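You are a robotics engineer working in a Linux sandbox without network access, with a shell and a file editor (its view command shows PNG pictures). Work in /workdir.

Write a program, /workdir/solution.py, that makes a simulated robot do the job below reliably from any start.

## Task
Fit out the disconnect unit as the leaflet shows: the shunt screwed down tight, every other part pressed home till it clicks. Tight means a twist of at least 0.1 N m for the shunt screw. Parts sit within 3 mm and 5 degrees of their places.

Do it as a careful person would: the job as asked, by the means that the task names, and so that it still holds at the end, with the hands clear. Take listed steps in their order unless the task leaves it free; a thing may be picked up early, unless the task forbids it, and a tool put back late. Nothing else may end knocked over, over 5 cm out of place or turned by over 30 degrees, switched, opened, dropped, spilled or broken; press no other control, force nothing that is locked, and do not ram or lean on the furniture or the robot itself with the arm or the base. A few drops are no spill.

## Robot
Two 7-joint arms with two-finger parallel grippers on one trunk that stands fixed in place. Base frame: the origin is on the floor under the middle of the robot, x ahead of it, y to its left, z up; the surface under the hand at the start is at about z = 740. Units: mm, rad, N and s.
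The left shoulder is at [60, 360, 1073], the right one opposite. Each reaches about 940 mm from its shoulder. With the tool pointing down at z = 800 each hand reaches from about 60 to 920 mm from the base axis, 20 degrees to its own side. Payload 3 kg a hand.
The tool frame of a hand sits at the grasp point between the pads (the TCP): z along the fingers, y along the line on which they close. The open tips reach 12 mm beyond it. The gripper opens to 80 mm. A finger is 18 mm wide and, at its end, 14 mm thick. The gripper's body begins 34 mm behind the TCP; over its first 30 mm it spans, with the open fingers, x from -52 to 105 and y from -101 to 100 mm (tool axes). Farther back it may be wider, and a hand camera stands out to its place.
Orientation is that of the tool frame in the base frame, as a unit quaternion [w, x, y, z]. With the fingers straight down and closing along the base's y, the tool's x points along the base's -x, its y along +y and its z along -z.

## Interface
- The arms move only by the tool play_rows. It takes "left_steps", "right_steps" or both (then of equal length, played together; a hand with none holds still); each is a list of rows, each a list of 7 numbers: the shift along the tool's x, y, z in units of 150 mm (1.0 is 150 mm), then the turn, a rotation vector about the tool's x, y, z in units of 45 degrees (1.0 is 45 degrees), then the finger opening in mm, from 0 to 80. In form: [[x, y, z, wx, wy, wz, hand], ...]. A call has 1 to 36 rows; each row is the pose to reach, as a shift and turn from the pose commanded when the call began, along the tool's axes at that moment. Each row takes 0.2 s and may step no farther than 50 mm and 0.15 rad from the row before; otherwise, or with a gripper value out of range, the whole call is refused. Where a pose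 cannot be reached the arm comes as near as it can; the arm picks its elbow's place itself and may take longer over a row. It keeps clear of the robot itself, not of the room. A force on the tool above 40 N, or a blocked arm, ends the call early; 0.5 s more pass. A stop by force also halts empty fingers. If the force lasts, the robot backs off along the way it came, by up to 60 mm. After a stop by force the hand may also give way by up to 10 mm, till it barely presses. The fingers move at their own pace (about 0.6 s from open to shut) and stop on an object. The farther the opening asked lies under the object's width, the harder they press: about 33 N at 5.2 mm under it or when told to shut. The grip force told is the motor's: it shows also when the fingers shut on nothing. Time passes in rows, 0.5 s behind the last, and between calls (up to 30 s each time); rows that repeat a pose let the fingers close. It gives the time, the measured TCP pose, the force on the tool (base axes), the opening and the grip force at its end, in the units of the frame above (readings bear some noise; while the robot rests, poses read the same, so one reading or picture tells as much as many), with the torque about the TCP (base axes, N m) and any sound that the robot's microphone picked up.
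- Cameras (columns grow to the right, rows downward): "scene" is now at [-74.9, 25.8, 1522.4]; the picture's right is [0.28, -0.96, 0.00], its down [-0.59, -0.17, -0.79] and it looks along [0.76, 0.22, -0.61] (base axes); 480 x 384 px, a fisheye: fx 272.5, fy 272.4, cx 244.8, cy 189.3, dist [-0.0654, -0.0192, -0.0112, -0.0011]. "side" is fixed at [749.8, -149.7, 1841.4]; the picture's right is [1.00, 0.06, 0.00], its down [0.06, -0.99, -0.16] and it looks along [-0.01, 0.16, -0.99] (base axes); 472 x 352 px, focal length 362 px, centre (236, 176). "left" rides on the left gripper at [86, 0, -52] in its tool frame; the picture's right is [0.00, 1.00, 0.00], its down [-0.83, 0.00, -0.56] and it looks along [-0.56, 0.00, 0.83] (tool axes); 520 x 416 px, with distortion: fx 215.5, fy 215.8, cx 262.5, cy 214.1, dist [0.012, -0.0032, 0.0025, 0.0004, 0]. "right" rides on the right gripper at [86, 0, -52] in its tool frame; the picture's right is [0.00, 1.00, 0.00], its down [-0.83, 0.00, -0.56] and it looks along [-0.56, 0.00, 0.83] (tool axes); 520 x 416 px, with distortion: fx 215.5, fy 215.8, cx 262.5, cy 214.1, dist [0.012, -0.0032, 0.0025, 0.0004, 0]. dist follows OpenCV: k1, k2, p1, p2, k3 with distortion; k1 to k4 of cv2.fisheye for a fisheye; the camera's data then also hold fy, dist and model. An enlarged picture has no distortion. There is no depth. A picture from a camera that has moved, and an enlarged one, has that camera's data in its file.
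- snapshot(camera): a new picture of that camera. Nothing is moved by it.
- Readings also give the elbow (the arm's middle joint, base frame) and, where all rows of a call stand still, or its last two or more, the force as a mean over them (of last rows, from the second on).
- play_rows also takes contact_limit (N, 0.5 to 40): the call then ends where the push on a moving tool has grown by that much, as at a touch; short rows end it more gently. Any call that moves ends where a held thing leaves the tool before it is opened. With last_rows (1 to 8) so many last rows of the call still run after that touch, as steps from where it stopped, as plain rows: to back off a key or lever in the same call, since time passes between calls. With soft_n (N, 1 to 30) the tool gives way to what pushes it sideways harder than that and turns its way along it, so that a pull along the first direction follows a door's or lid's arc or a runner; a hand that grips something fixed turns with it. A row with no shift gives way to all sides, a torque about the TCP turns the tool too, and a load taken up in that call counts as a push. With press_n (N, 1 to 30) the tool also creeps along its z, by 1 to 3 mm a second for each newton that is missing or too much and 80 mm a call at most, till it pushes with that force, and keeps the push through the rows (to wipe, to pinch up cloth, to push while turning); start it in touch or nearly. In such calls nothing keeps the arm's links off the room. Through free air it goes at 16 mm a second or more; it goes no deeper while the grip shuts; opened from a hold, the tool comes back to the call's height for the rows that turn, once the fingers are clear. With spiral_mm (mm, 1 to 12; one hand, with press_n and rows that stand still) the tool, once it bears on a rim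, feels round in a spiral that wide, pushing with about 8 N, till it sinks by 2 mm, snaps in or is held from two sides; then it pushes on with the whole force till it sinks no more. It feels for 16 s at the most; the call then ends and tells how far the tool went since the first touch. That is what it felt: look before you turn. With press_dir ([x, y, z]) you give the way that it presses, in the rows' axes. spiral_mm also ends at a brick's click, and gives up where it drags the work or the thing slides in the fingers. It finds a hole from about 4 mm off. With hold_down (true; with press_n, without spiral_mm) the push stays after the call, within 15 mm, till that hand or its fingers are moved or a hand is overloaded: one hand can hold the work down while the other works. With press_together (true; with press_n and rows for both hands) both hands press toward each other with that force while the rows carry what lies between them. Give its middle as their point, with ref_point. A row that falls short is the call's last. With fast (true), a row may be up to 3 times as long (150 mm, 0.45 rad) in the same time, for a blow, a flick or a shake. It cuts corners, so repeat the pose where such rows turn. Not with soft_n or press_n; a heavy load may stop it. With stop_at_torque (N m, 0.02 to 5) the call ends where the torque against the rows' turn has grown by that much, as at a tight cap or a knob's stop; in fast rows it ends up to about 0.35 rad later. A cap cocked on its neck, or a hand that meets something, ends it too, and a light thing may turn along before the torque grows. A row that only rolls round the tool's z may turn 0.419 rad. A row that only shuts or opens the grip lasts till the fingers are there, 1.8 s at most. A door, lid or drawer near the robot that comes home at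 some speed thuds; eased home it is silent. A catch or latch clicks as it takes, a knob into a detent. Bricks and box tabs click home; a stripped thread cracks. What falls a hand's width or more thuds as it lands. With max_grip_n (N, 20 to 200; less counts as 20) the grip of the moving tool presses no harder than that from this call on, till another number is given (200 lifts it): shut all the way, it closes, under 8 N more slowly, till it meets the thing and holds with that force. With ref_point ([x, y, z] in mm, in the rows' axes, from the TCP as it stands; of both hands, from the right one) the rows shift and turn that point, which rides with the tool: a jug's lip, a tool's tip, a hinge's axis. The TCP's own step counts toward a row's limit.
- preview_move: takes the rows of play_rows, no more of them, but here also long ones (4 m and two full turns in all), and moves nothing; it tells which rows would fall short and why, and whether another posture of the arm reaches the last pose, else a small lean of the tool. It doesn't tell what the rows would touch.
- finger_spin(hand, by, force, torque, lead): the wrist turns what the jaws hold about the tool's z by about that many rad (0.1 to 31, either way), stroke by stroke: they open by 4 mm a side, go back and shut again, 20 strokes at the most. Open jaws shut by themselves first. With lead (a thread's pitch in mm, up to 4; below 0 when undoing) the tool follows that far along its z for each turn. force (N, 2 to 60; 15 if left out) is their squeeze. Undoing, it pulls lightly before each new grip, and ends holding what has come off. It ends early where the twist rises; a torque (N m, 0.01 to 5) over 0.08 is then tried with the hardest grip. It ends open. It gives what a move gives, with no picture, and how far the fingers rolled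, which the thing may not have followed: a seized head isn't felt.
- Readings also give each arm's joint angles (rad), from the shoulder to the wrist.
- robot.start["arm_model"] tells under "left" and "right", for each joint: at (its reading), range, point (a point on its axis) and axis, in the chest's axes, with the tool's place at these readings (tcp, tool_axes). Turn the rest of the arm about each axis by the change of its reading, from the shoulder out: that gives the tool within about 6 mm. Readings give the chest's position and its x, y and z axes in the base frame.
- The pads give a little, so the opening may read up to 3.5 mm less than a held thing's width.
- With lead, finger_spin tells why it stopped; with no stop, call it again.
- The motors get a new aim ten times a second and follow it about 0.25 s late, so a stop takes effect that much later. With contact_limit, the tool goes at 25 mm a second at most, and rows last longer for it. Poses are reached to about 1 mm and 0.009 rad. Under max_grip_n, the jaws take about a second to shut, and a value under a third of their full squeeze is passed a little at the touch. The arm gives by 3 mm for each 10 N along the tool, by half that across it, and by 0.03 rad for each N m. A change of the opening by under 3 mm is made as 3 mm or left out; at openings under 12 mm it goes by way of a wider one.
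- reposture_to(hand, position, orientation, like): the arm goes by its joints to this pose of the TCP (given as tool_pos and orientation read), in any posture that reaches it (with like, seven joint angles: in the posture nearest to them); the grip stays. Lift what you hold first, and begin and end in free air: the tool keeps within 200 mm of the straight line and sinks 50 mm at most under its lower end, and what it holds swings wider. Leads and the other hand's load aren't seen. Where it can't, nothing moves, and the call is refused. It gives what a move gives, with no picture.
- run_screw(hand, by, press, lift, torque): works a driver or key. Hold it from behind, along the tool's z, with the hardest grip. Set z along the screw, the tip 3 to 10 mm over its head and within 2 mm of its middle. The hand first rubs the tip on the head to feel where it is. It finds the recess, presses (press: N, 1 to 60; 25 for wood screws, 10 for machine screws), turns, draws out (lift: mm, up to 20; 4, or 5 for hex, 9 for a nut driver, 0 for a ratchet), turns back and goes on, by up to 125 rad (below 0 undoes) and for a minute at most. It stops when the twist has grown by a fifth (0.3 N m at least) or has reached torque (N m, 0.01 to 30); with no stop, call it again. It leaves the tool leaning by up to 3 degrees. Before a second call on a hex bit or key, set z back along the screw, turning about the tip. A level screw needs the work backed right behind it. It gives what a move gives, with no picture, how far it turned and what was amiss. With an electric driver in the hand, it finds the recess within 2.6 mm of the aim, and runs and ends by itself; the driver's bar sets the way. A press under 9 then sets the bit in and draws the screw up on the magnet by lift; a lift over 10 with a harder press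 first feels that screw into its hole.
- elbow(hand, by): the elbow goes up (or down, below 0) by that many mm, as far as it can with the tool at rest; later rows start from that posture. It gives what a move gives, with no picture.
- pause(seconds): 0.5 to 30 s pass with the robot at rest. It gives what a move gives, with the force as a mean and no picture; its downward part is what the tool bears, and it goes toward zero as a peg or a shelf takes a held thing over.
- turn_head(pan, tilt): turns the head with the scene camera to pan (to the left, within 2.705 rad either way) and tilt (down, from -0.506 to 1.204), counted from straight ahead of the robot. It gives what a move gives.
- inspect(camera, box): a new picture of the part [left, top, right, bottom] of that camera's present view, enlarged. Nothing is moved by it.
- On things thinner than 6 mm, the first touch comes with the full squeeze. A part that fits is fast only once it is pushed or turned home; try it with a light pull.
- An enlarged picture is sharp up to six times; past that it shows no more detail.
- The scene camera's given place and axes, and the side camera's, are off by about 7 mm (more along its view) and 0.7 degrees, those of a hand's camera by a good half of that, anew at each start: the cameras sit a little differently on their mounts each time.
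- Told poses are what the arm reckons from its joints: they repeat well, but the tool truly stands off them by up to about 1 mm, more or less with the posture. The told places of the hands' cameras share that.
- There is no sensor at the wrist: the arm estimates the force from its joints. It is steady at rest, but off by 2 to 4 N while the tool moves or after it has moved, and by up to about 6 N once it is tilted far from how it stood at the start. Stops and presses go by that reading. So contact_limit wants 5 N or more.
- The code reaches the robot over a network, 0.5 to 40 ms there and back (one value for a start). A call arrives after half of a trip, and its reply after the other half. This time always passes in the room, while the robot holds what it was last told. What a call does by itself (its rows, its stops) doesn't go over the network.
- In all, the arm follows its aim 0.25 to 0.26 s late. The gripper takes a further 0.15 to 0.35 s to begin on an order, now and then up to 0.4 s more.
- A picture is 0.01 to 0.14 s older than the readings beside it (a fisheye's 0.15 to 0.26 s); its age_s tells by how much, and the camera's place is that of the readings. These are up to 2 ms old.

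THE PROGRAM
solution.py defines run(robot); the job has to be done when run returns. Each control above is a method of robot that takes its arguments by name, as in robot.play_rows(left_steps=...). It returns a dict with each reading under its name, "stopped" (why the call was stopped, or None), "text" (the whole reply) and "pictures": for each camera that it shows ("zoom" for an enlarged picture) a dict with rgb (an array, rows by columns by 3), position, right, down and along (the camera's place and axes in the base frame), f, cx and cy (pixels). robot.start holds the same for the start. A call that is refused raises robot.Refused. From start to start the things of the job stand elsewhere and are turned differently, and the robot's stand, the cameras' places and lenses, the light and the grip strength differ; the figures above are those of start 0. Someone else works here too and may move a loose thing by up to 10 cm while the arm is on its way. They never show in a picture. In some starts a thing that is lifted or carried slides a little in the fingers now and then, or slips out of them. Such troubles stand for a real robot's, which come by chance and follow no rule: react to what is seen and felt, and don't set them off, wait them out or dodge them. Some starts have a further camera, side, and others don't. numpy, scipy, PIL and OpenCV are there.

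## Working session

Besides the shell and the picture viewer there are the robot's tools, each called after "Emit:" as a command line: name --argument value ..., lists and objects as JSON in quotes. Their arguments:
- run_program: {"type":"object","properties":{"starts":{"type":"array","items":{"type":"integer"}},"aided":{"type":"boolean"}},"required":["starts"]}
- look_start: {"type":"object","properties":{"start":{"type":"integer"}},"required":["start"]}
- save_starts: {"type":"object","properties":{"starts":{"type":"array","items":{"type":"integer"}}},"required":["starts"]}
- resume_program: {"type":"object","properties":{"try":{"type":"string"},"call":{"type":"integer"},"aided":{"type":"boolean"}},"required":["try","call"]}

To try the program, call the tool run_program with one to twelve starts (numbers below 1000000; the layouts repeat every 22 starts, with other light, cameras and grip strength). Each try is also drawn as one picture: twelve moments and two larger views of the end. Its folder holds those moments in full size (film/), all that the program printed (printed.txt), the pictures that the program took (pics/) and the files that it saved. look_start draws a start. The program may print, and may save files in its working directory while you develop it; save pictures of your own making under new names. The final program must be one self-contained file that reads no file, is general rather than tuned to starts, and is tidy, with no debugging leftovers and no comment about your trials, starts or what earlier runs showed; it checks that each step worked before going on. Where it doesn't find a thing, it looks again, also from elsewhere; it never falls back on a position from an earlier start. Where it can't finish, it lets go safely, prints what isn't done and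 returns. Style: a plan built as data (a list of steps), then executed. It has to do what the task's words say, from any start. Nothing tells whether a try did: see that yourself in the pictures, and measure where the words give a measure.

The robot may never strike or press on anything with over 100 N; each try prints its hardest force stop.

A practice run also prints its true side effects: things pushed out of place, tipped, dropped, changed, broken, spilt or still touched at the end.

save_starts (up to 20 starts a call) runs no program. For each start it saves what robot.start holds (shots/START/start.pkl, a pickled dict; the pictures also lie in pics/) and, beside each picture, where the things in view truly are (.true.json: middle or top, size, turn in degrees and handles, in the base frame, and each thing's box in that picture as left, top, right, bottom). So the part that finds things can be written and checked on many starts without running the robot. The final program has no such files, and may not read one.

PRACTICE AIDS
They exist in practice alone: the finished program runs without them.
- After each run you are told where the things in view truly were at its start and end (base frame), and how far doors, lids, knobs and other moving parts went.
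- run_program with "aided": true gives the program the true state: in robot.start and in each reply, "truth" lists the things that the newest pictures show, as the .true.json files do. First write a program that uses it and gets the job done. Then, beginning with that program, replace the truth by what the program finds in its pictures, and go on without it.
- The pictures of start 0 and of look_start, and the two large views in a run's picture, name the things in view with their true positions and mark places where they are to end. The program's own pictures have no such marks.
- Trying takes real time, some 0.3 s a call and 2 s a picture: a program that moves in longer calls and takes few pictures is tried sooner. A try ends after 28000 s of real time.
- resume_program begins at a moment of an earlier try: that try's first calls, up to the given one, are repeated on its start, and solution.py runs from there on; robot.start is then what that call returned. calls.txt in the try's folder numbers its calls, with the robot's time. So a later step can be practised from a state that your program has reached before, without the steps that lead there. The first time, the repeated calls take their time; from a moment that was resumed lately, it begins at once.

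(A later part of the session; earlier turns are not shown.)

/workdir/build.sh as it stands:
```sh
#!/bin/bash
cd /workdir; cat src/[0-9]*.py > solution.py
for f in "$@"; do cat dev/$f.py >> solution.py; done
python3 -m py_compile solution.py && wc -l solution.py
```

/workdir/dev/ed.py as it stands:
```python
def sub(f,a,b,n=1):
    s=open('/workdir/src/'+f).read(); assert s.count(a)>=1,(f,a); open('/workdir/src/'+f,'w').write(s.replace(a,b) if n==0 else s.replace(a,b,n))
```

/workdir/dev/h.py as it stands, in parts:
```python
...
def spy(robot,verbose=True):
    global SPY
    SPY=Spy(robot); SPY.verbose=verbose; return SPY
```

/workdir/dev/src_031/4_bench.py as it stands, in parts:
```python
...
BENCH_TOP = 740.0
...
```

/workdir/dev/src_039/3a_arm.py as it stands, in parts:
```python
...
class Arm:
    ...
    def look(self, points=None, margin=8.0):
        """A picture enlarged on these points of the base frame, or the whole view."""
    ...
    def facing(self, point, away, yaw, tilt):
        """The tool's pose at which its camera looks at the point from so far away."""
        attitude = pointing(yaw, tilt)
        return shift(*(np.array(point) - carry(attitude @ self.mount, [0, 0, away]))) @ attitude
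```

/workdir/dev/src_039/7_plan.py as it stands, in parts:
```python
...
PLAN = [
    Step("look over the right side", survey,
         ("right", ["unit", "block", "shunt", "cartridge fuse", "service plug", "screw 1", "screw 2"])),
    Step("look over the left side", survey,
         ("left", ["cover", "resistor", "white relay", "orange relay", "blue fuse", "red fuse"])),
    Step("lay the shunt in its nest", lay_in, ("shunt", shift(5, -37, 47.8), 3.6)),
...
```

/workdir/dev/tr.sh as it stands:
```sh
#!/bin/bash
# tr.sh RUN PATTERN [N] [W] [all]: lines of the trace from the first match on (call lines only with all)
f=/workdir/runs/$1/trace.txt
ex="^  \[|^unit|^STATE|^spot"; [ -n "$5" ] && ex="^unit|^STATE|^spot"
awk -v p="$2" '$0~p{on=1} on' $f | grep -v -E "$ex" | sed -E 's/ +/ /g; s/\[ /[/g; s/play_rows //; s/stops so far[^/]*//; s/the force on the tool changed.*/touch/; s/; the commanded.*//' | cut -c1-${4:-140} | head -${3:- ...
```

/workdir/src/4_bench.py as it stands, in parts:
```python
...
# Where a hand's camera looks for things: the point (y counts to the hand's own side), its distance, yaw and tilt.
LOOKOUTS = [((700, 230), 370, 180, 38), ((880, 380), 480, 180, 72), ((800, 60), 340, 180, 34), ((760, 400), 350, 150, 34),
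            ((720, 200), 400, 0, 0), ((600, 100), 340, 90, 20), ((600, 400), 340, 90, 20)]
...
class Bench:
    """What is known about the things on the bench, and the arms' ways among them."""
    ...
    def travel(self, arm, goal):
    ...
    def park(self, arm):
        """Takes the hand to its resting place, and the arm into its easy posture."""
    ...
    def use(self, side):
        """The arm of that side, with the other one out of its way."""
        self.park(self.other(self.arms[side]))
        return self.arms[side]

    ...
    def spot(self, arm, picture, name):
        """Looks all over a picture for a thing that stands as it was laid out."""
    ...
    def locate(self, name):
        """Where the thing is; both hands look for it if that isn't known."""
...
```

```bash
cd /workdir && python3 - <<'PY'
import sys; sys.path.insert(0,'dev')
from ed import sub
sub('4_bench.py','((880, 380), 480, 180, 72)','((920, 380), 470, 180, 60)')
PY
cat > dev/t9.py <<'PY'

def run(robot):
    robot=spy(robot,False); bench=Bench(robot)
    for side,names in (PLAN[0].arguments,PLAN[1].arguments):
        arm=bench.use(side); arm.jaws=80.0
        for i,((x,y),away,yaw,tilt) in enumerate(LOOKOUTS):
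            bench.travel(arm,arm.facing((x,y*arm.sign,BENCH_TOP),away,-yaw*arm.sign,tilt)); found=[]
            if i<2:
                pic=arm.look(); keep=dict(bench.poses)
                for n in names:
                    bench.poses={k:v for k,v in keep.items() if k not in names}
                    bench.spot(arm,pic,n)
                    if n in bench.poses: found.append(n[:5]); keep[n]=bench.poses[n]
                bench.poses=keep
                if 'block' in keep: bench.locate('driver')
            print(side[0],i,np.round(arm.joints[:3],1),*found)
    bench.park(arm)
PY
./build.sh draw h snap t9
```

```text
1927 solution.py
```

Emit:
run_program --starts '[216,219,223]'

```text
start 216: the program ran to its end; ended at 100 s after 90 calls; force stops 0; side effects: none; picture: runs/040_start216/film.png
truly, at the start (base frame, mm): copper shunt middle [886.0, -199.0, 750.0], turned -106.0 degrees; shunt screw middle [645.0, -311.0, 762.0], turned -94.0 degrees; shunt screw middle [642.0, -341.0, 762.0], turned -94.0 degrees; cartridge fuse middle [650.0, -250.0, 771.0], turned -94.0 degrees; precharge resistor middle [652.0, 80.0, 761.0], turned -107.0 degrees; precharge relay middle [707.0, 257.0, 765.0], turned -107.0 degrees; heater relay middle [692.0, 210.0, 765.0], turned -107.0 degrees; large blade fuse middle [678.0, 164.0, 763.0], turned -107.0 degrees; large blade fuse middle [668.0, 131.0, 763.0], turned -107.0 degrees; clear cover middle [853.0, 294.0, 776.0], turned -87.0 degrees; service plug middle [639.0, -387.0, 771.0], turned -94.0 degrees; relay holder middle [678.0, 164.0, 749.0], turned -107.0 degrees; fuse holder middle [645.0, -311.0, 755.0], turned -94.0 degrees; electric cross screwdriver middle [963.0, -377.0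, 899.0], turned -73.0 degrees
truly, at the end (base frame, mm): copper shunt middle [886.0, -199.0, 750.0], turned -106.0 degrees; shunt screw middle [645.0, -311.0, 762.0], turned -94.0 degrees; shunt screw middle [642.0, -341.0, 762.0], turned -94.0 degrees; cartridge fuse middle [650.0, -250.0, 771.0], turned -94.0 degrees; precharge resistor middle [652.0, 80.0, 761.0], turned -107.0 degrees; precharge relay middle [707.0, 257.0, 765.0], turned -107.0 degrees; heater relay middle [692.0, 210.0, 765.0], turned -107.0 degrees; large blade fuse middle [678.0, 164.0, 763.0], turned -107.0 degrees; large blade fuse middle [668.0, 131.0, 763.0], turned -107.0 degrees; clear cover middle [853.0, 294.0, 776.0], turned -87.0 degrees; service plug middle [639.0, -387.0, 771.0], turned -94.0 degrees; electric cross screwdriver middle [963.0, -377.0, 899.0], turned -73.0 degrees; way bar (green end pushed in: it drives in; red: o middle [959.0, -378.0, 848.0], slid to 5.0 (shut -5.0, open 5.0); fuse holder middle [645.0, -311.0, 755.0], turned -94.0 degrees; electric cross screwdriver shaft middle [964.0, -377.0, 795.0], turned to -0.0 degrees (shut 0.0, open 360.0); tool block middle [964.0, -377.0, 775.0], turned -73.0 degrees
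truly, parts that move: way bar (green end pushed in: it drives in; red: o slides from -5 (shut) to 5 (open) mm: 5 at the start, 5 to 5 on the way, 5 at the end; electric cross screwdriver shaft turns from 0 (shut) to 360 (open) degrees: -0 at the start, -0 to -0 on the way, -0 at the end
r 0 [0.1 0.1 0.1] unit block shunt cartr servi screw screw
r 1 [-0.7  0.3  0.6] unit shunt cartr servi screw screw
r 2 [0.  0.6 0.5]
r 3 [-0.3  0.3  0.3]
r 4 [0.  0.1 0.3]
r 5 [0.1 0.3 0.5]
r 6 [-0.2  0.1  0.2]
l 0 [-0.   0.1  0.1] cover resis white orang blue  red f
l 1 [-0.7  0.3  0.7] cover orang
l 2 [-0.   0.6  0.5]
l 3 [-0.3  0.3  0.3]
l 4 [-0.   0.1  0.3]
l 5 [0.1 0.3 0.5]
l 6 [-0.3  0.1  0.3]

start 219: the program ran to its end; ended at 101 s after 109 calls; force stops 0; side effects: none; picture: runs/040_start219/film.png
truly, at the start (base frame, mm): copper shunt middle [833.0, -245.0, 750.0], turned -67.0 degrees; shunt screw middle [741.0, -328.0, 762.0], turned -102.0 degrees; shunt screw middle [735.0, -357.0, 762.0], turned -102.0 degrees; cartridge fuse middle [754.0, -267.0, 771.0], turned -102.0 degrees; precharge resistor middle [667.0, 148.0, 761.0], turned -103.0 degrees; precharge relay middle [708.0, 330.0, 765.0], turned -103.0 degrees; heater relay middle [697.0, 281.0, 765.0], turned -103.0 degrees; large blade fuse middle [687.0, 234.0, 763.0], turned -103.0 degrees; large blade fuse middle [679.0, 201.0, 763.0], turned -103.0 degrees; clear cover middle [848.0, 241.0, 776.0], turned -81.0 degrees; service plug middle [725.0, -402.0, 771.0], turned -102.0 degrees; relay holder middle [687.0, 234.0, 749.0], turned -103.0 degrees; fuse holder middle [741.0, -328.0, 755.0], turned -102.0 degrees; electric cross screwdriver middle [847.0, -393.0,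 899.0], turned -89.0 degrees; way bar (green end pushed in: it drives in; red: o middle [842.0, -393.0, 848.0], slid to 5.0 (shut -5.0, open 5.0)
truly, at the end (base frame, mm): copper shunt middle [833.0, -245.0, 750.0], turned -67.0 degrees; shunt screw middle [741.0, -328.0, 762.0], turned -102.0 degrees; shunt screw middle [735.0, -357.0, 762.0], turned -102.0 degrees; cartridge fuse middle [754.0, -267.0, 771.0], turned -102.0 degrees; precharge resistor middle [667.0, 148.0, 761.0], turned -103.0 degrees; precharge relay middle [708.0, 330.0, 765.0], turned -103.0 degrees; heater relay middle [697.0, 281.0, 765.0], turned -103.0 degrees; large blade fuse middle [687.0, 234.0, 763.0], turned -103.0 degrees; large blade fuse middle [679.0, 201.0, 763.0], turned -103.0 degrees; clear cover middle [848.0, 241.0, 776.0], turned -81.0 degrees; service plug middle [725.0, -402.0, 771.0], turned -102.0 degrees; electric cross screwdriver middle [847.0, -393.0, 899.0], turned -89.0 degrees; way bar (green end pushed in: it drives in; red: o middle [842.0, -393.0, 848.0], slid to 5.0 (shut -5.0, open 5.0); electric cross screwdriver shaft middle [847.0, -393.0, 795.0], turned to -0.0 degrees (shut 0.0, open 360.0); tool block middle [848.0, -393.0, 775.0], turned -89.0 degrees; fuse holder middle [741.0, -328.0, 755.0], turned -102.0 degrees
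truly, parts that move: way bar (green end pushed in: it drives in; red: o slides from -5 (shut) to 5 (open) mm: 5 at the start, 5 to 5 on the way, 5 at the end; electric cross screwdriver shaft turns from 0 (shut) to 360 (open) degrees: -0 at the start, -0 to -0 on the way, -0 at the end
r 0 [0.1 0.1 0. ] unit block shunt cartr screw screw
r 1 [-0.7  0.3  0.6] unit shunt servi screw screw
r 2 [0.  0.6 0.4]
r 3 [-0.3  0.3  0.2]
r 4 [0.  0.1 0.3]
r 5 [0.1 0.3 0.4]
r 6 [-0.2  0.1  0.2]
l 0 [0.  0.1 0.1] cover resis white orang blue  red f
l 1 [-0.7  0.3  0.7] cover white orang
l 2 [-0.   0.6  0.5]
l 3 [-0.3  0.3  0.3]
l 4 [-0.   0.1  0.3]
l 5 [0.1 0.3 0.5]
l 6 [-0.3  0.1  0.3]

start 223: the program ran to its end; ended at 103 s after 119 calls; force stops 0; side effects: none; picture: runs/040_start223/film.png
truly, at the start (base frame, mm): copper shunt middle [902.0, -275.0, 750.0], turned -111.0 degrees; shunt screw middle [748.0, -362.0, 762.0], turned -92.0 degrees; shunt screw middle [747.0, -392.0, 762.0], turned -92.0 degrees; cartridge fuse middle [751.0, -300.0, 771.0], turned -92.0 degrees; precharge resistor middle [693.0, 200.0, 761.0], turned -65.0 degrees; precharge relay middle [616.0, 369.0, 765.0], turned -65.0 degrees; heater relay middle [636.0, 324.0, 765.0], turned -65.0 degrees; large blade fuse middle [656.0, 280.0, 763.0], turned -65.0 degrees; large blade fuse middle [671.0, 249.0, 763.0], turned -65.0 degrees; clear cover middle [888.0, 248.0, 776.0], turned -88.0 degrees; service plug middle [746.0, -438.0, 771.0], turned -92.0 degrees; relay holder middle [656.0, 280.0, 749.0], turned -65.0 degrees; electric cross screwdriver middle [859.0, -422.0, 899.0], turned -54.0 degrees; way bar (green end pushed in: it drives in; red: o middle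 [856.0, -425.0, 848.0], slid to 5.0 (shut -5.0, open 5.0); fuse holder middle [748.0, -362.0, 755.0], turned -92.0 degrees; electric cross screwdriver shaft middle [860.0, -422.0, 795.0], turned to -0.0 degrees (shut 0.0, open 360.0)
truly, at the end (base frame, mm): copper shunt middle [902.0, -275.0, 750.0], turned -111.0 degrees; shunt screw middle [748.0, -362.0, 762.0], turned -92.0 degrees; shunt screw middle [747.0, -392.0, 762.0], turned -92.0 degrees; cartridge fuse middle [751.0, -300.0, 771.0], turned -92.0 degrees; precharge resistor middle [693.0, 200.0, 761.0], turned -65.0 degrees; precharge relay middle [616.0, 369.0, 765.0], turned -65.0 degrees; heater relay middle [636.0, 324.0, 765.0], turned -65.0 degrees; large blade fuse middle [656.0, 280.0, 763.0], turned -65.0 degrees; large blade fuse middle [671.0, 249.0, 763.0], turned -65.0 degrees; clear cover middle [888.0, 248.0, 776.0], turned -88.0 degrees; service plug middle [746.0, -438.0, 771.0], turned -92.0 degrees; electric cross screwdriver middle [859.0, -422.0, 899.0], turned -54.0 degrees; way bar (green end pushed in: it drives in; red: o middle [856.0, -425.0, 848.0], slid to 5.0 (shut -5.0, open 5.0); tool block middle [860.0, -422.0, 775.0], turned -54.0 degrees; fuse holder middle [748.0, -362.0, 755.0], turned -92.0 degrees; relay holder middle [656.0, 280.0, 749.0], turned -65.0 degrees
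truly, parts that move: way bar (green end pushed in: it drives in; red: o slides from -5 (shut) to 5 (open) mm: 5 at the start, 5 to 5 on the way, 5 at the end; electric cross screwdriver shaft turns from 0 (shut) to 360 (open) degrees: -0 at the start, -0 to -0 on the way, -0 at the end
r 0 [0.  0.1 0.1] unit block shunt cartr servi screw screw
r 1 [-0.7  0.3  0.7] unit shunt cartr servi screw screw
r 2 [0.  0.6 0.5]
r 3 [-0.3  0.3  0.3]
r 4 [-0.   0.1  0.3]
r 5 [0.1 0.3 0.5]
r 6 [-0.3  0.1  0.2]
l 0 [-0.   0.1  0.2] cover resis white blue  red f
l 1 [-0.7  0.3  0.7] cover blue  red f
l 2 [-0.   0.6  0.5]
l 3 [-0.3  0.3  0.3]
l 4 [-0.   0.   0.3]
l 5 [0.1 0.3 0.4]
l 6 [-0.2  0.1  0.2]
```

```bash
cd /workdir; ./build.sh draw h snap; for f in runs/0[23]*_start*/trace.txt; do n=$(grep -c -E "left the tool|not between the jaws" $f); [ $n -gt 0 ] && echo "$f $(grep -B400 -m1 -E 'left the tool|not between the jaws' $f | grep '^==' | tail -1) $(grep -m1 -E 'left the tool|not between the jaws' $f | cut -c1-75)"; done | grep -v -E "03[5-8]_"
```

```text
1910 solution.py
runs/024_start4/trace.txt == clear the hands   [126] 170.5 play_rows r  p[680.6, -281.0, 775.9] F[-0.1, -0.4, 1.7] o0.0 
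runs/024_start8/trace.txt == lay the shunt in its nest   [105] 108.3 play_rows r  p[734.0, -54.9, 826.3] F[-0.6, 2.1, -1.1] o22.9 
runs/025_start106/trace.txt == stand the first screw in the shunt   [64] 102.7 play_rows r  p[641.1, -341.5, 790.9] F[-0.3, -1.3, 0.9] o0.0 g
runs/030_start155/trace.txt == press the service plug home   [374] 616.4 play_rows r  p[699.1, -311.2, 819.7] F[1.0, 0.6, -0.1] o0.0 g
runs/031_start206/trace.txt == press the resistor home   [174] 314.4 play_rows l  p[707.7, 173.7, 818.7] F[0.9, -1.4, -2.1] o0.0 g
runs/031_start207/trace.txt == press the resistor home   [224] 366.0 play_rows r  p[691.7, -74.8, 880.0] F[-1.8, -0.4, -0.6] o0.0 
runs/031_start209/trace.txt == press the cover home   [402] 585.7 play_rows l  p[886.8, 199.2, 929.9] F[-1.3, -1.9, 0.2] o0.7 g
```

Emit:
run_program --starts '[206,207,209,155]'

```text
start 206: the program ran to its end; ended at 638 s after 402 calls; force stops 0; side effects: none; picture: runs/041_start206/film.png
truly, at the start (base frame, mm): copper shunt middle [869.0, -255.0, 750.0], turned -60.0 degrees; shunt screw middle [634.0, -314.0, 762.0], turned -112.0 degrees; shunt screw middle [623.0, -342.0, 762.0], turned -112.0 degrees; cartridge fuse middle [658.0, -257.0, 771.0], turned -112.0 degrees; precharge resistor middle [708.0, 174.0, 761.0], turned -89.0 degrees; precharge relay middle [706.0, 360.0, 765.0], turned -89.0 degrees; heater relay middle [706.0, 310.0, 765.0], turned -89.0 degrees; large blade fuse middle [707.0, 262.0, 763.0], turned -89.0 degrees; large blade fuse middle [708.0, 228.0, 763.0], turned -89.0 degrees; clear cover middle [850.0, 296.0, 776.0], turned -97.0 degrees; service plug middle [606.0, -385.0, 771.0], turned -112.0 degrees; fuse holder middle [634.0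, -314.0, 755.0], turned -112.0 degrees; electric cross screwdriver middle [847.0, -372.0, 899.0], turned -106.0 degrees; way bar (green end pushed in: it drives in; red: o middle [842.0, -370.0, 848.0], slid to 5.0 (shut -5.0, open 5.0); relay holder middle [707.0, 262.0, 749.0], turned -89.0 degrees; electric cross screwdriver shaft middle [847.0, -372.0, 795.0], turned to -0.0 degrees (shut 0.0, open 360.0)
truly, at the end (base frame, mm): copper shunt middle [733.0, -55.0, 797.0], turned -90.0 degrees; shunt screw middle [733.0, -29.0, 791.0], turned 163.0 degrees; shunt screw middle [733.0, -81.0, 791.0], turned 178.0 degrees; cartridge fuse middle [770.0, -60.0, 793.0], turned -90.0 degrees; precharge resistor middle [807.0, -75.0, 790.0], turned -90.0 degrees; precharge relay middle [800.0, 38.0, 796.0], turned -89.0 degrees; heater relay middle [800.0, -8.0, 796.0], turned -89.0 degrees; large blade fuse middle [742.0, 42.0, 793.0], turned -90.0 degrees; large blade fuse middle [742.0, 12.0, 793.0], turned -90.0 degrees; clear cover middle [770.0, -50.0, 806.0], turned -90.0 degrees; service plug middle [769.0, -134.0, 826.0], turned -89.0 degrees; electric cross screwdriver middle [850.0, -374.0, 899.0], turned -106.0 degrees; way bar (green end pushed in: it drives in; red: o middle [844.0, -372.0, 849.0], slid to 5.0 (shut -5.0, open 5.0); electric cross screwdriver shaft middle [847.0, -372.0, 795.0], turned to -3804.0 degrees (shut 0.0, open 360.0); tool block middle [847.0, -372.0, 775.0], turned -106.0 degrees; fuse holder middle [635.0, -314.0, 755.0], turned -112.0 degrees
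truly, parts that move: way bar (green end pushed in: it drives in; red: o slides from -5 (shut) to 5 (open) mm: 5 at the start, 5 to 5 on the way, 5 at the end; electric cross screwdriver shaft turns from 0 (shut) to 360 (open) degrees: -0 at the start, -3804 to -0 on the way, -3804 at the end
The unit is fitted out.

start 207: the program ran to its end; ended at 674 s after 403 calls; force stops 0; side effects: none; picture: runs/041_start207/film.png
truly, at the start (base frame, mm): copper shunt middle [886.0, -268.0, 750.0], turned -90.0 degrees; shunt screw middle [647.0, -282.0, 762.0], turned -53.0 degrees; shunt screw middle [665.0, -306.0, 762.0], turned -53.0 degrees; cartridge fuse middle [610.0, -232.0, 771.0], turned -53.0 degrees; precharge resistor middle [663.0, 150.0, 761.0], turned -107.0 degrees; precharge relay middle [716.0, 328.0, 765.0], turned -107.0 degrees; heater relay middle [702.0, 280.0, 765.0], turned -107.0 degrees; large blade fuse middle [688.0, 234.0, 763.0], turned -107.0 degrees; large blade fuse middle [678.0, 202.0, 763.0], turned -107.0 degrees; clear cover middle [888.0, 263.0, 776.0], turned -94.0 degrees; service plug middle [692.0, -343.0, 771.0], turned -53.0 degrees; fuse holder middle [647.0, -282.0, 755.0], turned -53.0 degrees; electric cross screwdriver middle [851.0, -399.0, 899.0], turned -111.0 degrees; way bar (green end pushed in: it drives in; red: o middle [847.0, -397.0, 848.0], slid to 5.0 (shut -5.0, open 5.0); relay holder middle [688.0, 234.0, 749.0], turned -107.0 degrees; electric cross screwdriver shaft middle [852.0, -399.0, 795.0], turned to -0.0 degrees (shut 0.0, open 360.0)
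truly, at the end (base frame, mm): copper shunt middle [733.0, -55.0, 797.0], turned -90.0 degrees; shunt screw middle [733.0, -29.0, 791.0], turned -127.0 degrees; shunt screw middle [733.0, -81.0, 791.0], turned -149.0 degrees; cartridge fuse middle [770.0, -60.0, 793.0], turned -90.0 degrees; precharge resistor middle [807.0, -75.0, 790.0], turned -90.0 degrees; precharge relay middle [800.0, 38.0, 796.0], turned -90.0 degrees; heater relay middle [800.0, -8.0, 796.0], turned -90.0 degrees; large blade fuse middle [742.0, 42.0, 793.0], turned -90.0 degrees; large blade fuse middle [742.0, 12.0, 793.0], turned -90.0 degrees; clear cover middle [770.0, -50.0, 806.0], turned -90.0 degrees; service plug middle [769.0, -134.0, 826.0], turned 90.0 degrees; electric cross screwdriver middle [853.0, -400.0, 899.0], turned -111.0 degrees; way bar (green end pushed in: it drives in; red: o middle [848.0, -398.0, 849.0], slid to 5.0 (shut -5.0, open 5.0); electric cross screwdriver shaft middle [852.0, -400.0, 795.0], turned to -3867.2 degrees (shut 0.0, open 360.0); tool block middle [852.0, -400.0, 775.0], turned -111.0 degrees; fuse holder middle [647.0, -282.0, 755.0], turned -53.0 degrees
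truly, parts that move: way bar (green end pushed in: it drives in; red: o slides from -5 (shut) to 5 (open) mm: 5 at the start, 5 to 5 on the way, 5 at the end; electric cross screwdriver shaft turns from 0 (shut) to 360 (open) degrees: -0 at the start, -3867.2 to -0 on the way, -3867.2 at the end
The unit is fitted out.

start 209: the program ran to its end; ended at 657 s after 409 calls; force stops 0; side effects: none; picture: runs/041_start209/film.png
truly, at the start (base frame, mm): copper shunt middle [838.0, -255.0, 750.0], turned -93.0 degrees; shunt screw middle [677.0, -348.0, 762.0], turned -101.0 degrees; shunt screw middle [671.0, -377.0, 762.0], turned -101.0 degrees; cartridge fuse middle [690.0, -287.0, 771.0], turned -101.0 degrees; precharge resistor middle [680.0, 151.0, 761.0], turned -77.0 degrees; precharge relay middle [640.0, 333.0, 765.0], turned -77.0 degrees; heater relay middle [651.0, 284.0, 765.0], turned -77.0 degrees; large blade fuse middle [661.0, 237.0, 763.0], turned -77.0 degrees; large blade fuse middle [669.0, 204.0, 763.0], turned -77.0 degrees; clear cover middle [833.0, 232.0, 776.0], turned -91.0 degrees; service plug middle [662.0, -422.0, 771.0], turned -101.0 degrees; fuse holder middle [677.0, -348.0, 755.0], turned -101.0 degrees; relay holder middle [661.0, 237.0, 749.0], turned -77.0 degrees; electric cross screwdriver middle [911.0, -369.0, 899.0], turned -102.0 degrees; way bar (green end pushed in: it drives in; red: o middle [907.0, -368.0, 848.0], slid to 5.0 (shut -5.0, open 5.0); electric cross screwdriver shaft middle [912.0, -369.0, 795.0], turned to -0.0 degrees (shut 0.0, open 360.0)
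truly, at the end (base frame, mm): copper shunt middle [733.0, -55.0, 797.0], turned -90.0 degrees; shunt screw middle [733.0, -29.0, 791.0], turned 148.0 degrees; shunt screw middle [733.0, -81.0, 791.0], turned -156.0 degrees; cartridge fuse middle [770.0, -60.0, 793.0], turned -90.0 degrees; precharge resistor middle [807.0, -76.0, 790.0], turned -90.0 degrees; precharge relay middle [800.0, 38.0, 796.0], turned -90.0 degrees; heater relay middle [800.0, -8.0, 796.0], turned -90.0 degrees; large blade fuse middle [742.0, 42.0, 793.0], turned -90.0 degrees; large blade fuse middle [742.0, 12.0, 793.0], turned -90.0 degrees; clear cover middle [770.0, -50.0, 806.0], turned -90.0 degrees; service plug middle [769.0, -134.0, 826.0], turned -90.0 degrees; electric cross screwdriver middle [915.0, -371.0, 899.0], turned -101.0 degrees; way bar (green end pushed in: it drives in; red: o middle [910.0, -370.0, 848.0], slid to 5.0 (shut -5.0, open 5.0); fuse holder middle [677.0, -348.0, 755.0], turned -101.0 degrees; electric cross screwdriver shaft middle [915.0, -370.0, 795.0], turned to -3866.1 degrees (shut 0.0, open 360.0); tool block middle [915.0, -370.0, 775.0], turned -102.0 degrees
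truly, parts that move: way bar (green end pushed in: it drives in; red: o slides from -5 (shut) to 5 (open) mm: 5 at the start, 5 to 5 on the way, 5 at the end; electric cross screwdriver shaft turns from 0 (shut) to 360 (open) degrees: -0 at the start, -3866.1 to -0 on the way, -3866.1 at the end
The unit is fitted out.

start 155: the program ran to its end; ended at 1130 s after 546 calls; force stops 0; side effects: none; picture: runs/041_start155/film.png
truly, at the start (base frame, mm): copper shunt middle [848.0, -210.0, 750.0], turned -114.0 degrees; shunt screw middle [673.0, -240.0, 762.0], turned -70.0 degrees; shunt screw middle [683.0, -268.0, 762.0], turned -70.0 degrees; cartridge fuse middle [653.0, -181.0, 771.0], turned -70.0 degrees; precharge resistor middle [655.0, 104.0, 761.0], turned -90.0 degrees; precharge relay middle [654.0, 290.0, 765.0], turned -90.0 degrees; heater relay middle [655.0, 240.0, 765.0], turned -90.0 degrees; large blade fuse middle [655.0, 192.0, 763.0], turned -90.0 degrees; large blade fuse middle [655.0, 158.0, 763.0], turned -90.0 degrees; clear cover middle [858.0, 217.0, 776.0], turned -93.0 degrees; service plug middle [699.0, -311.0, 771.0], turned -70.0 degrees; fuse holder middle [673.0, -240.0, 755.0], turned -70.0 degrees; relay holder middle [655.0, 192.0, 749.0], turned -90.0 degrees; electric cross screwdriver middle [943.0, -366.0, 899.0], turned -54.0 degrees; way bar (green end pushed in: it drives in; red: o middle [939.0, -369.0, 848.0], slid to 5.0 (shut -5.0, open 5.0); electric cross screwdriver shaft middle [944.0, -366.0, 795.0], turned to -0.0 degrees (shut 0.0, open 360.0)
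truly, at the end (base frame, mm): copper shunt middle [733.0, -55.0, 797.0], turned -90.0 degrees; shunt screw middle [733.0, -29.0, 791.0], turned 22.0 degrees; shunt screw middle [733.0, -81.0, 791.0], turned -157.0 degrees; cartridge fuse middle [770.0, -60.0, 793.0], turned -90.0 degrees; precharge resistor middle [807.0, -75.0, 790.0], turned 90.0 degrees; precharge relay middle [800.0, 38.0, 796.0], turned -90.0 degrees; heater relay middle [800.0, -8.0, 797.0], turned -90.0 degrees; large blade fuse middle [742.0, 42.0, 793.0], turned -90.0 degrees; large blade fuse middle [742.0, 12.0, 793.0], turned -90.0 degrees; clear cover middle [770.0, -50.0, 806.0], turned -90.0 degrees; service plug middle [769.0, -134.0, 827.0], turned -90.0 degrees; electric cross screwdriver middle [945.0, -366.0, 899.0], turned -54.0 degrees; way bar (green end pushed in: it drives in; red: o middle [940.0, -369.0, 849.0], slid to 5.0 (shut -5.0, open 5.0); electric cross screwdriver shaft middle [943.0, -366.0, 795.0], turned to -3782.0 degrees (shut 0.0, open 360.0); tool block middle [942.0, -366.0, 775.0], turned -54.0 degrees; fuse holder middle [673.0, -240.0, 755.0], turned -70.0 degrees
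truly, parts that move: way bar (green end pushed in: it drives in; red: o slides from -5 (shut) to 5 (open) mm: 5 at the start, 5 to 5 on the way, 5 at the end; electric cross screwdriver shaft turns from 0 (shut) to 360 (open) degrees: -0 at the start, -3782 to -0 on the way, -3782 at the end
press the service plug home: the right arm was stopped: stopped in row 8 (right hand): the held thing left the tool; the commanded pose is now the measured one
press the service plug home: the service plug could not be picked up
The unit is fitted out.
```

```bash
cd /workdir; dev/tr.sh 041_start155 "== press the service" 200 135 all | grep -E "^(fallen|rough|drag|TROUBLE|seen|measured|pass|meeting|in hand|lowered)|contact_limit" | grep -v -E "^fallen.*k[0-9]*[02468]$" | head -60
```

```text
measured service plug [-0.24 0.3 0.16 0.01 0.01 -0.13] 0.98 k064
seen service plug [-0.24 0.3 0.16 0.01 0.01 -0.13] tool [698.61 -310.95 791.96 -0. -179.99 -159.76] 13
 [389] 652.5 r {'contact_limit': 10} p[699.2, -311.3, 792.7] F[1.3, 0.1, 3.0] o21.9 g0.0 
 [391] 655.4 r {'contact_limit': 30} p[698.4, -312.2, 819.5] F[0.6, 0.3, -2.2] o0.0 g29.7 stopped in row 6 (right hand): the held thing
fallen service plug [698.5 -311.08 766.92 -0.17 -0.6 -69.83] 0.98 k067
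measured service plug [0.01 -0.57 0. -0.41 0.59 -0.04] 0.97 k068
seen service plug [0.01 -0.57 0. -0.41 0.59 -0.04] tool [698.21 -311.19 791.92 -0. -179.42 20.13] 13
 [409] 709.8 r {'contact_limit': 10} p[698.5, -311.0, 791.8] F[1.7, -0.3, 0.9] o21.9 g0.0 
 [411] 712.8 r {'contact_limit': 12} p[698.1, -310.9, 819.7] F[0.0, -0.6, -2.0] o12.6 g38.1 
in hand service plug [-0.02 0.13 -0.09 0.29 -1.54 -0.27] 0.86 k069
TROUBLE 1 the right arm was stopped: stopped in row 8 (right hand): the held thing left the tool
fallen service plug [619.91 -265.07 767.72 -19.33 85.8 127.16] 0.63 k077
fallen service plug [619.56 -264.61 769.69 -19.32 84.52 127.07] 0.69 k079
measured service plug [2.75 0.97 -0.22 -0.07 2.78 0.33] 0.93 k080
seen service plug [2.75 0.97 -0.22 -0.07 2.78 0.33] tool [602.35 -243.23 769.12 4.11 162.99 -52.83] 46
 [442] 838.6 r {'contact_limit': 10} p[601.8, -243.2, 778.8] F[1.3, -1.2, 0.3] o54.9 g0.1 stopped in row 7 (right hand): touch
measured service plug [-2.27 1.21 -5. -7.66 -1. 1.13] 0.16 k081
fallen service plug [618.68 -261.41 759.08 0.63 115.67 135.41] 0.52 k089
fallen service plug [619.21 -262.17 760.1 0.03 111.71 135.05] 0.72 k091
measured service plug [0.3 0.33 0.69 -0.38 -0.41 0.18] 0.68 k092
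seen service plug [0.3 0.33 0.69 -0.38 -0.41 0.18] tool [627.83 -271.05 770.64 0.01 -178.71 135.33] 44
 [472] 965.2 r {'contact_limit': 10} p[628.3, -271.0, 774.0] F[-1.2, -0.8, 6.4] o53.1 g0.2 stopped in row 7 (right hand): touch
measured service plug [3.46 1.84 -7.36 -3.41 -0.79 2.86] 0.42 k093
fallen service plug [621.12 -266.73 758.52 0.44 84.79 135.42] 0.68 k095
measured service plug [-0.73 -0.58 -0.61 0.26 1.07 -0.71] 0.68 k097
seen service plug [-0.73 -0.58 -0.61 0.26 1.07 -0.71] tool [602. -246.86 762.65 -0.06 -139.14 135.1 ] 46
 [490] 1023.8 r {'contact_limit': 10} p[601.5, -246.6, 769.6] F[0.0, -2.1, 1.9] o54.9 g0.0 stopped in row 7 (right hand): touch
measured service plug [-0.51 0.26 -0.04 0.09 0.13 0.07] 0.72 k098
seen service plug [-0.51 0.26 -0.04 0.09 0.13 0.07] tool [603.2 -248.36 762.81 -0.03 -133.02 135.01] 46
 [495] 1031.6 r {'contact_limit': 10} p[603.4, -249.3, 772.5] F[1.3, -2.1, 0.0] o54.9 g0.0 stopped in row 6 (right hand): touch
TROUBLE 2 the service plug could not be picked up at ['press_home', 'fetch', 'pick'] call 496
measured service plug [1.97 0.12 0.46 -0.42 6.43 0.99] 0.71 k099
seen service plug [1.97 0.12 0.46 -0.42 6.43 0.99] tool [603.02 -248.6 758.54 0.26 -156.58 135.45] 46
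measured service plug [0.83 0.26 -0.27 0.33 -2.78 -0.41] 0.66 k100
seen service plug [0.83 0.26 -0.27 0.33 -2.78 -0.41] tool [635.11 -280.56 770.92 0.13 159.63 135.13] 44
 [504] 1053.9 r {'contact_limit': 10} p[635.3, -280.0, 776.4] F[2.1, -2.2, 2.1] o51.9 g0.1 stopped in row 7 (right hand): touch
measured service plug [0.03 -0.11 -0.54 -0.45 1.14 -0.15] 0.7 k101
seen service plug [0.03 -0.11 -0.54 -0.45 1.14 -0.15] tool [631.78 -276.98 772.1 0. -179.22 135.58] 44
 [509] 1066.5 r {'contact_limit': 10} p[631.9, -277.0, 773.9] F[0.7, -2.5, 7.2] o51.9 g0.0 
 [511] 1070.1 r {'contact_limit': 12} p[631.7, -277.1, 799.5] F[1.3, -0.5, -2.0] o42.9 g37.7 
in hand service plug [-1.01 -0.03 1.22 0.03 -2.82 0.04] 0.79 k102
in hand service plug [-0.91 -0.04 0.83 0.02 -1.97 0.04] 0.79 k103
pass service plug right [-17.66 -0.01 -14.94 0.04 91.75 -0.19] (array([0. , 1.09, 26.68, -0. , -147. , 90. ]), 13, np.float64(7.4998417
in hand service plug [-0.01 0.01 -0.33 0.13 0.96 0.02] 0.72 k104
meeting left service plug [-1.05 0.01 -0.59 0.65 0.63 0.1 ] 0.99 k105
 [524] 1090.0 l {'contact_limit': 10} p[662.0, -13.5, 932.1] F[2.0, 2.4, 1.2] o21.9 g0.0 
in hand service plug [0.62 0.06 1.26 -0.04 -1.08 -0.07] 0.94 k106
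in hand service plug [-0.04 -0.06 -0.04 0. 0.3 -0.01] 0.82 k107
 [539] 1110.4 l {'contact_limit': 6} p[768.9, -134.3, 861.6] F[1.4, 2.7, 2.0] o12.9 g38.1 stopped in row 9 (left hand): touch
lowered [0.37 0.35 12.45] [1.4 2.7 2. ]
```

```bash
cd /workdir && cat final.sh build.sh && wc -l src/*.py
```

```text
#!/bin/bash
# builds solution.py without the development lines
cd /workdir; python3 - <<'PY'
import glob,re
parts=[''.join(l for l in open(f) if not l.rstrip().endswith('# DEV')).strip('\n') for f in sorted(glob.glob('src/[0-9]*.py'))]
open('solution.py','w').write('\n\n\n'.join(parts)+'\n')
PY
python3 -m py_compile solution.py && wc -l solution.py; grep -n -E "log\(|DEV|spy|on_trouble|save_state" solution.py
#!/bin/bash
cd /workdir; cat src/[0-9]*.py > solution.py
for f in "$@"; do cat dev/$f.py >> solution.py; done
python3 -m py_compile solution.py && wc -l solution.py
   80 src/0_head.py
  240 src/1_things.py
  273 src/2_vision.py
  198 src/3a_arm.py
  102 src/3b_grasps.py
  347 src/4_bench.py
  341 src/5a_steps.py
   85 src/5b_passing.py
   67 src/6_driver.py
  107 src/7_plan.py
 1840 total
```

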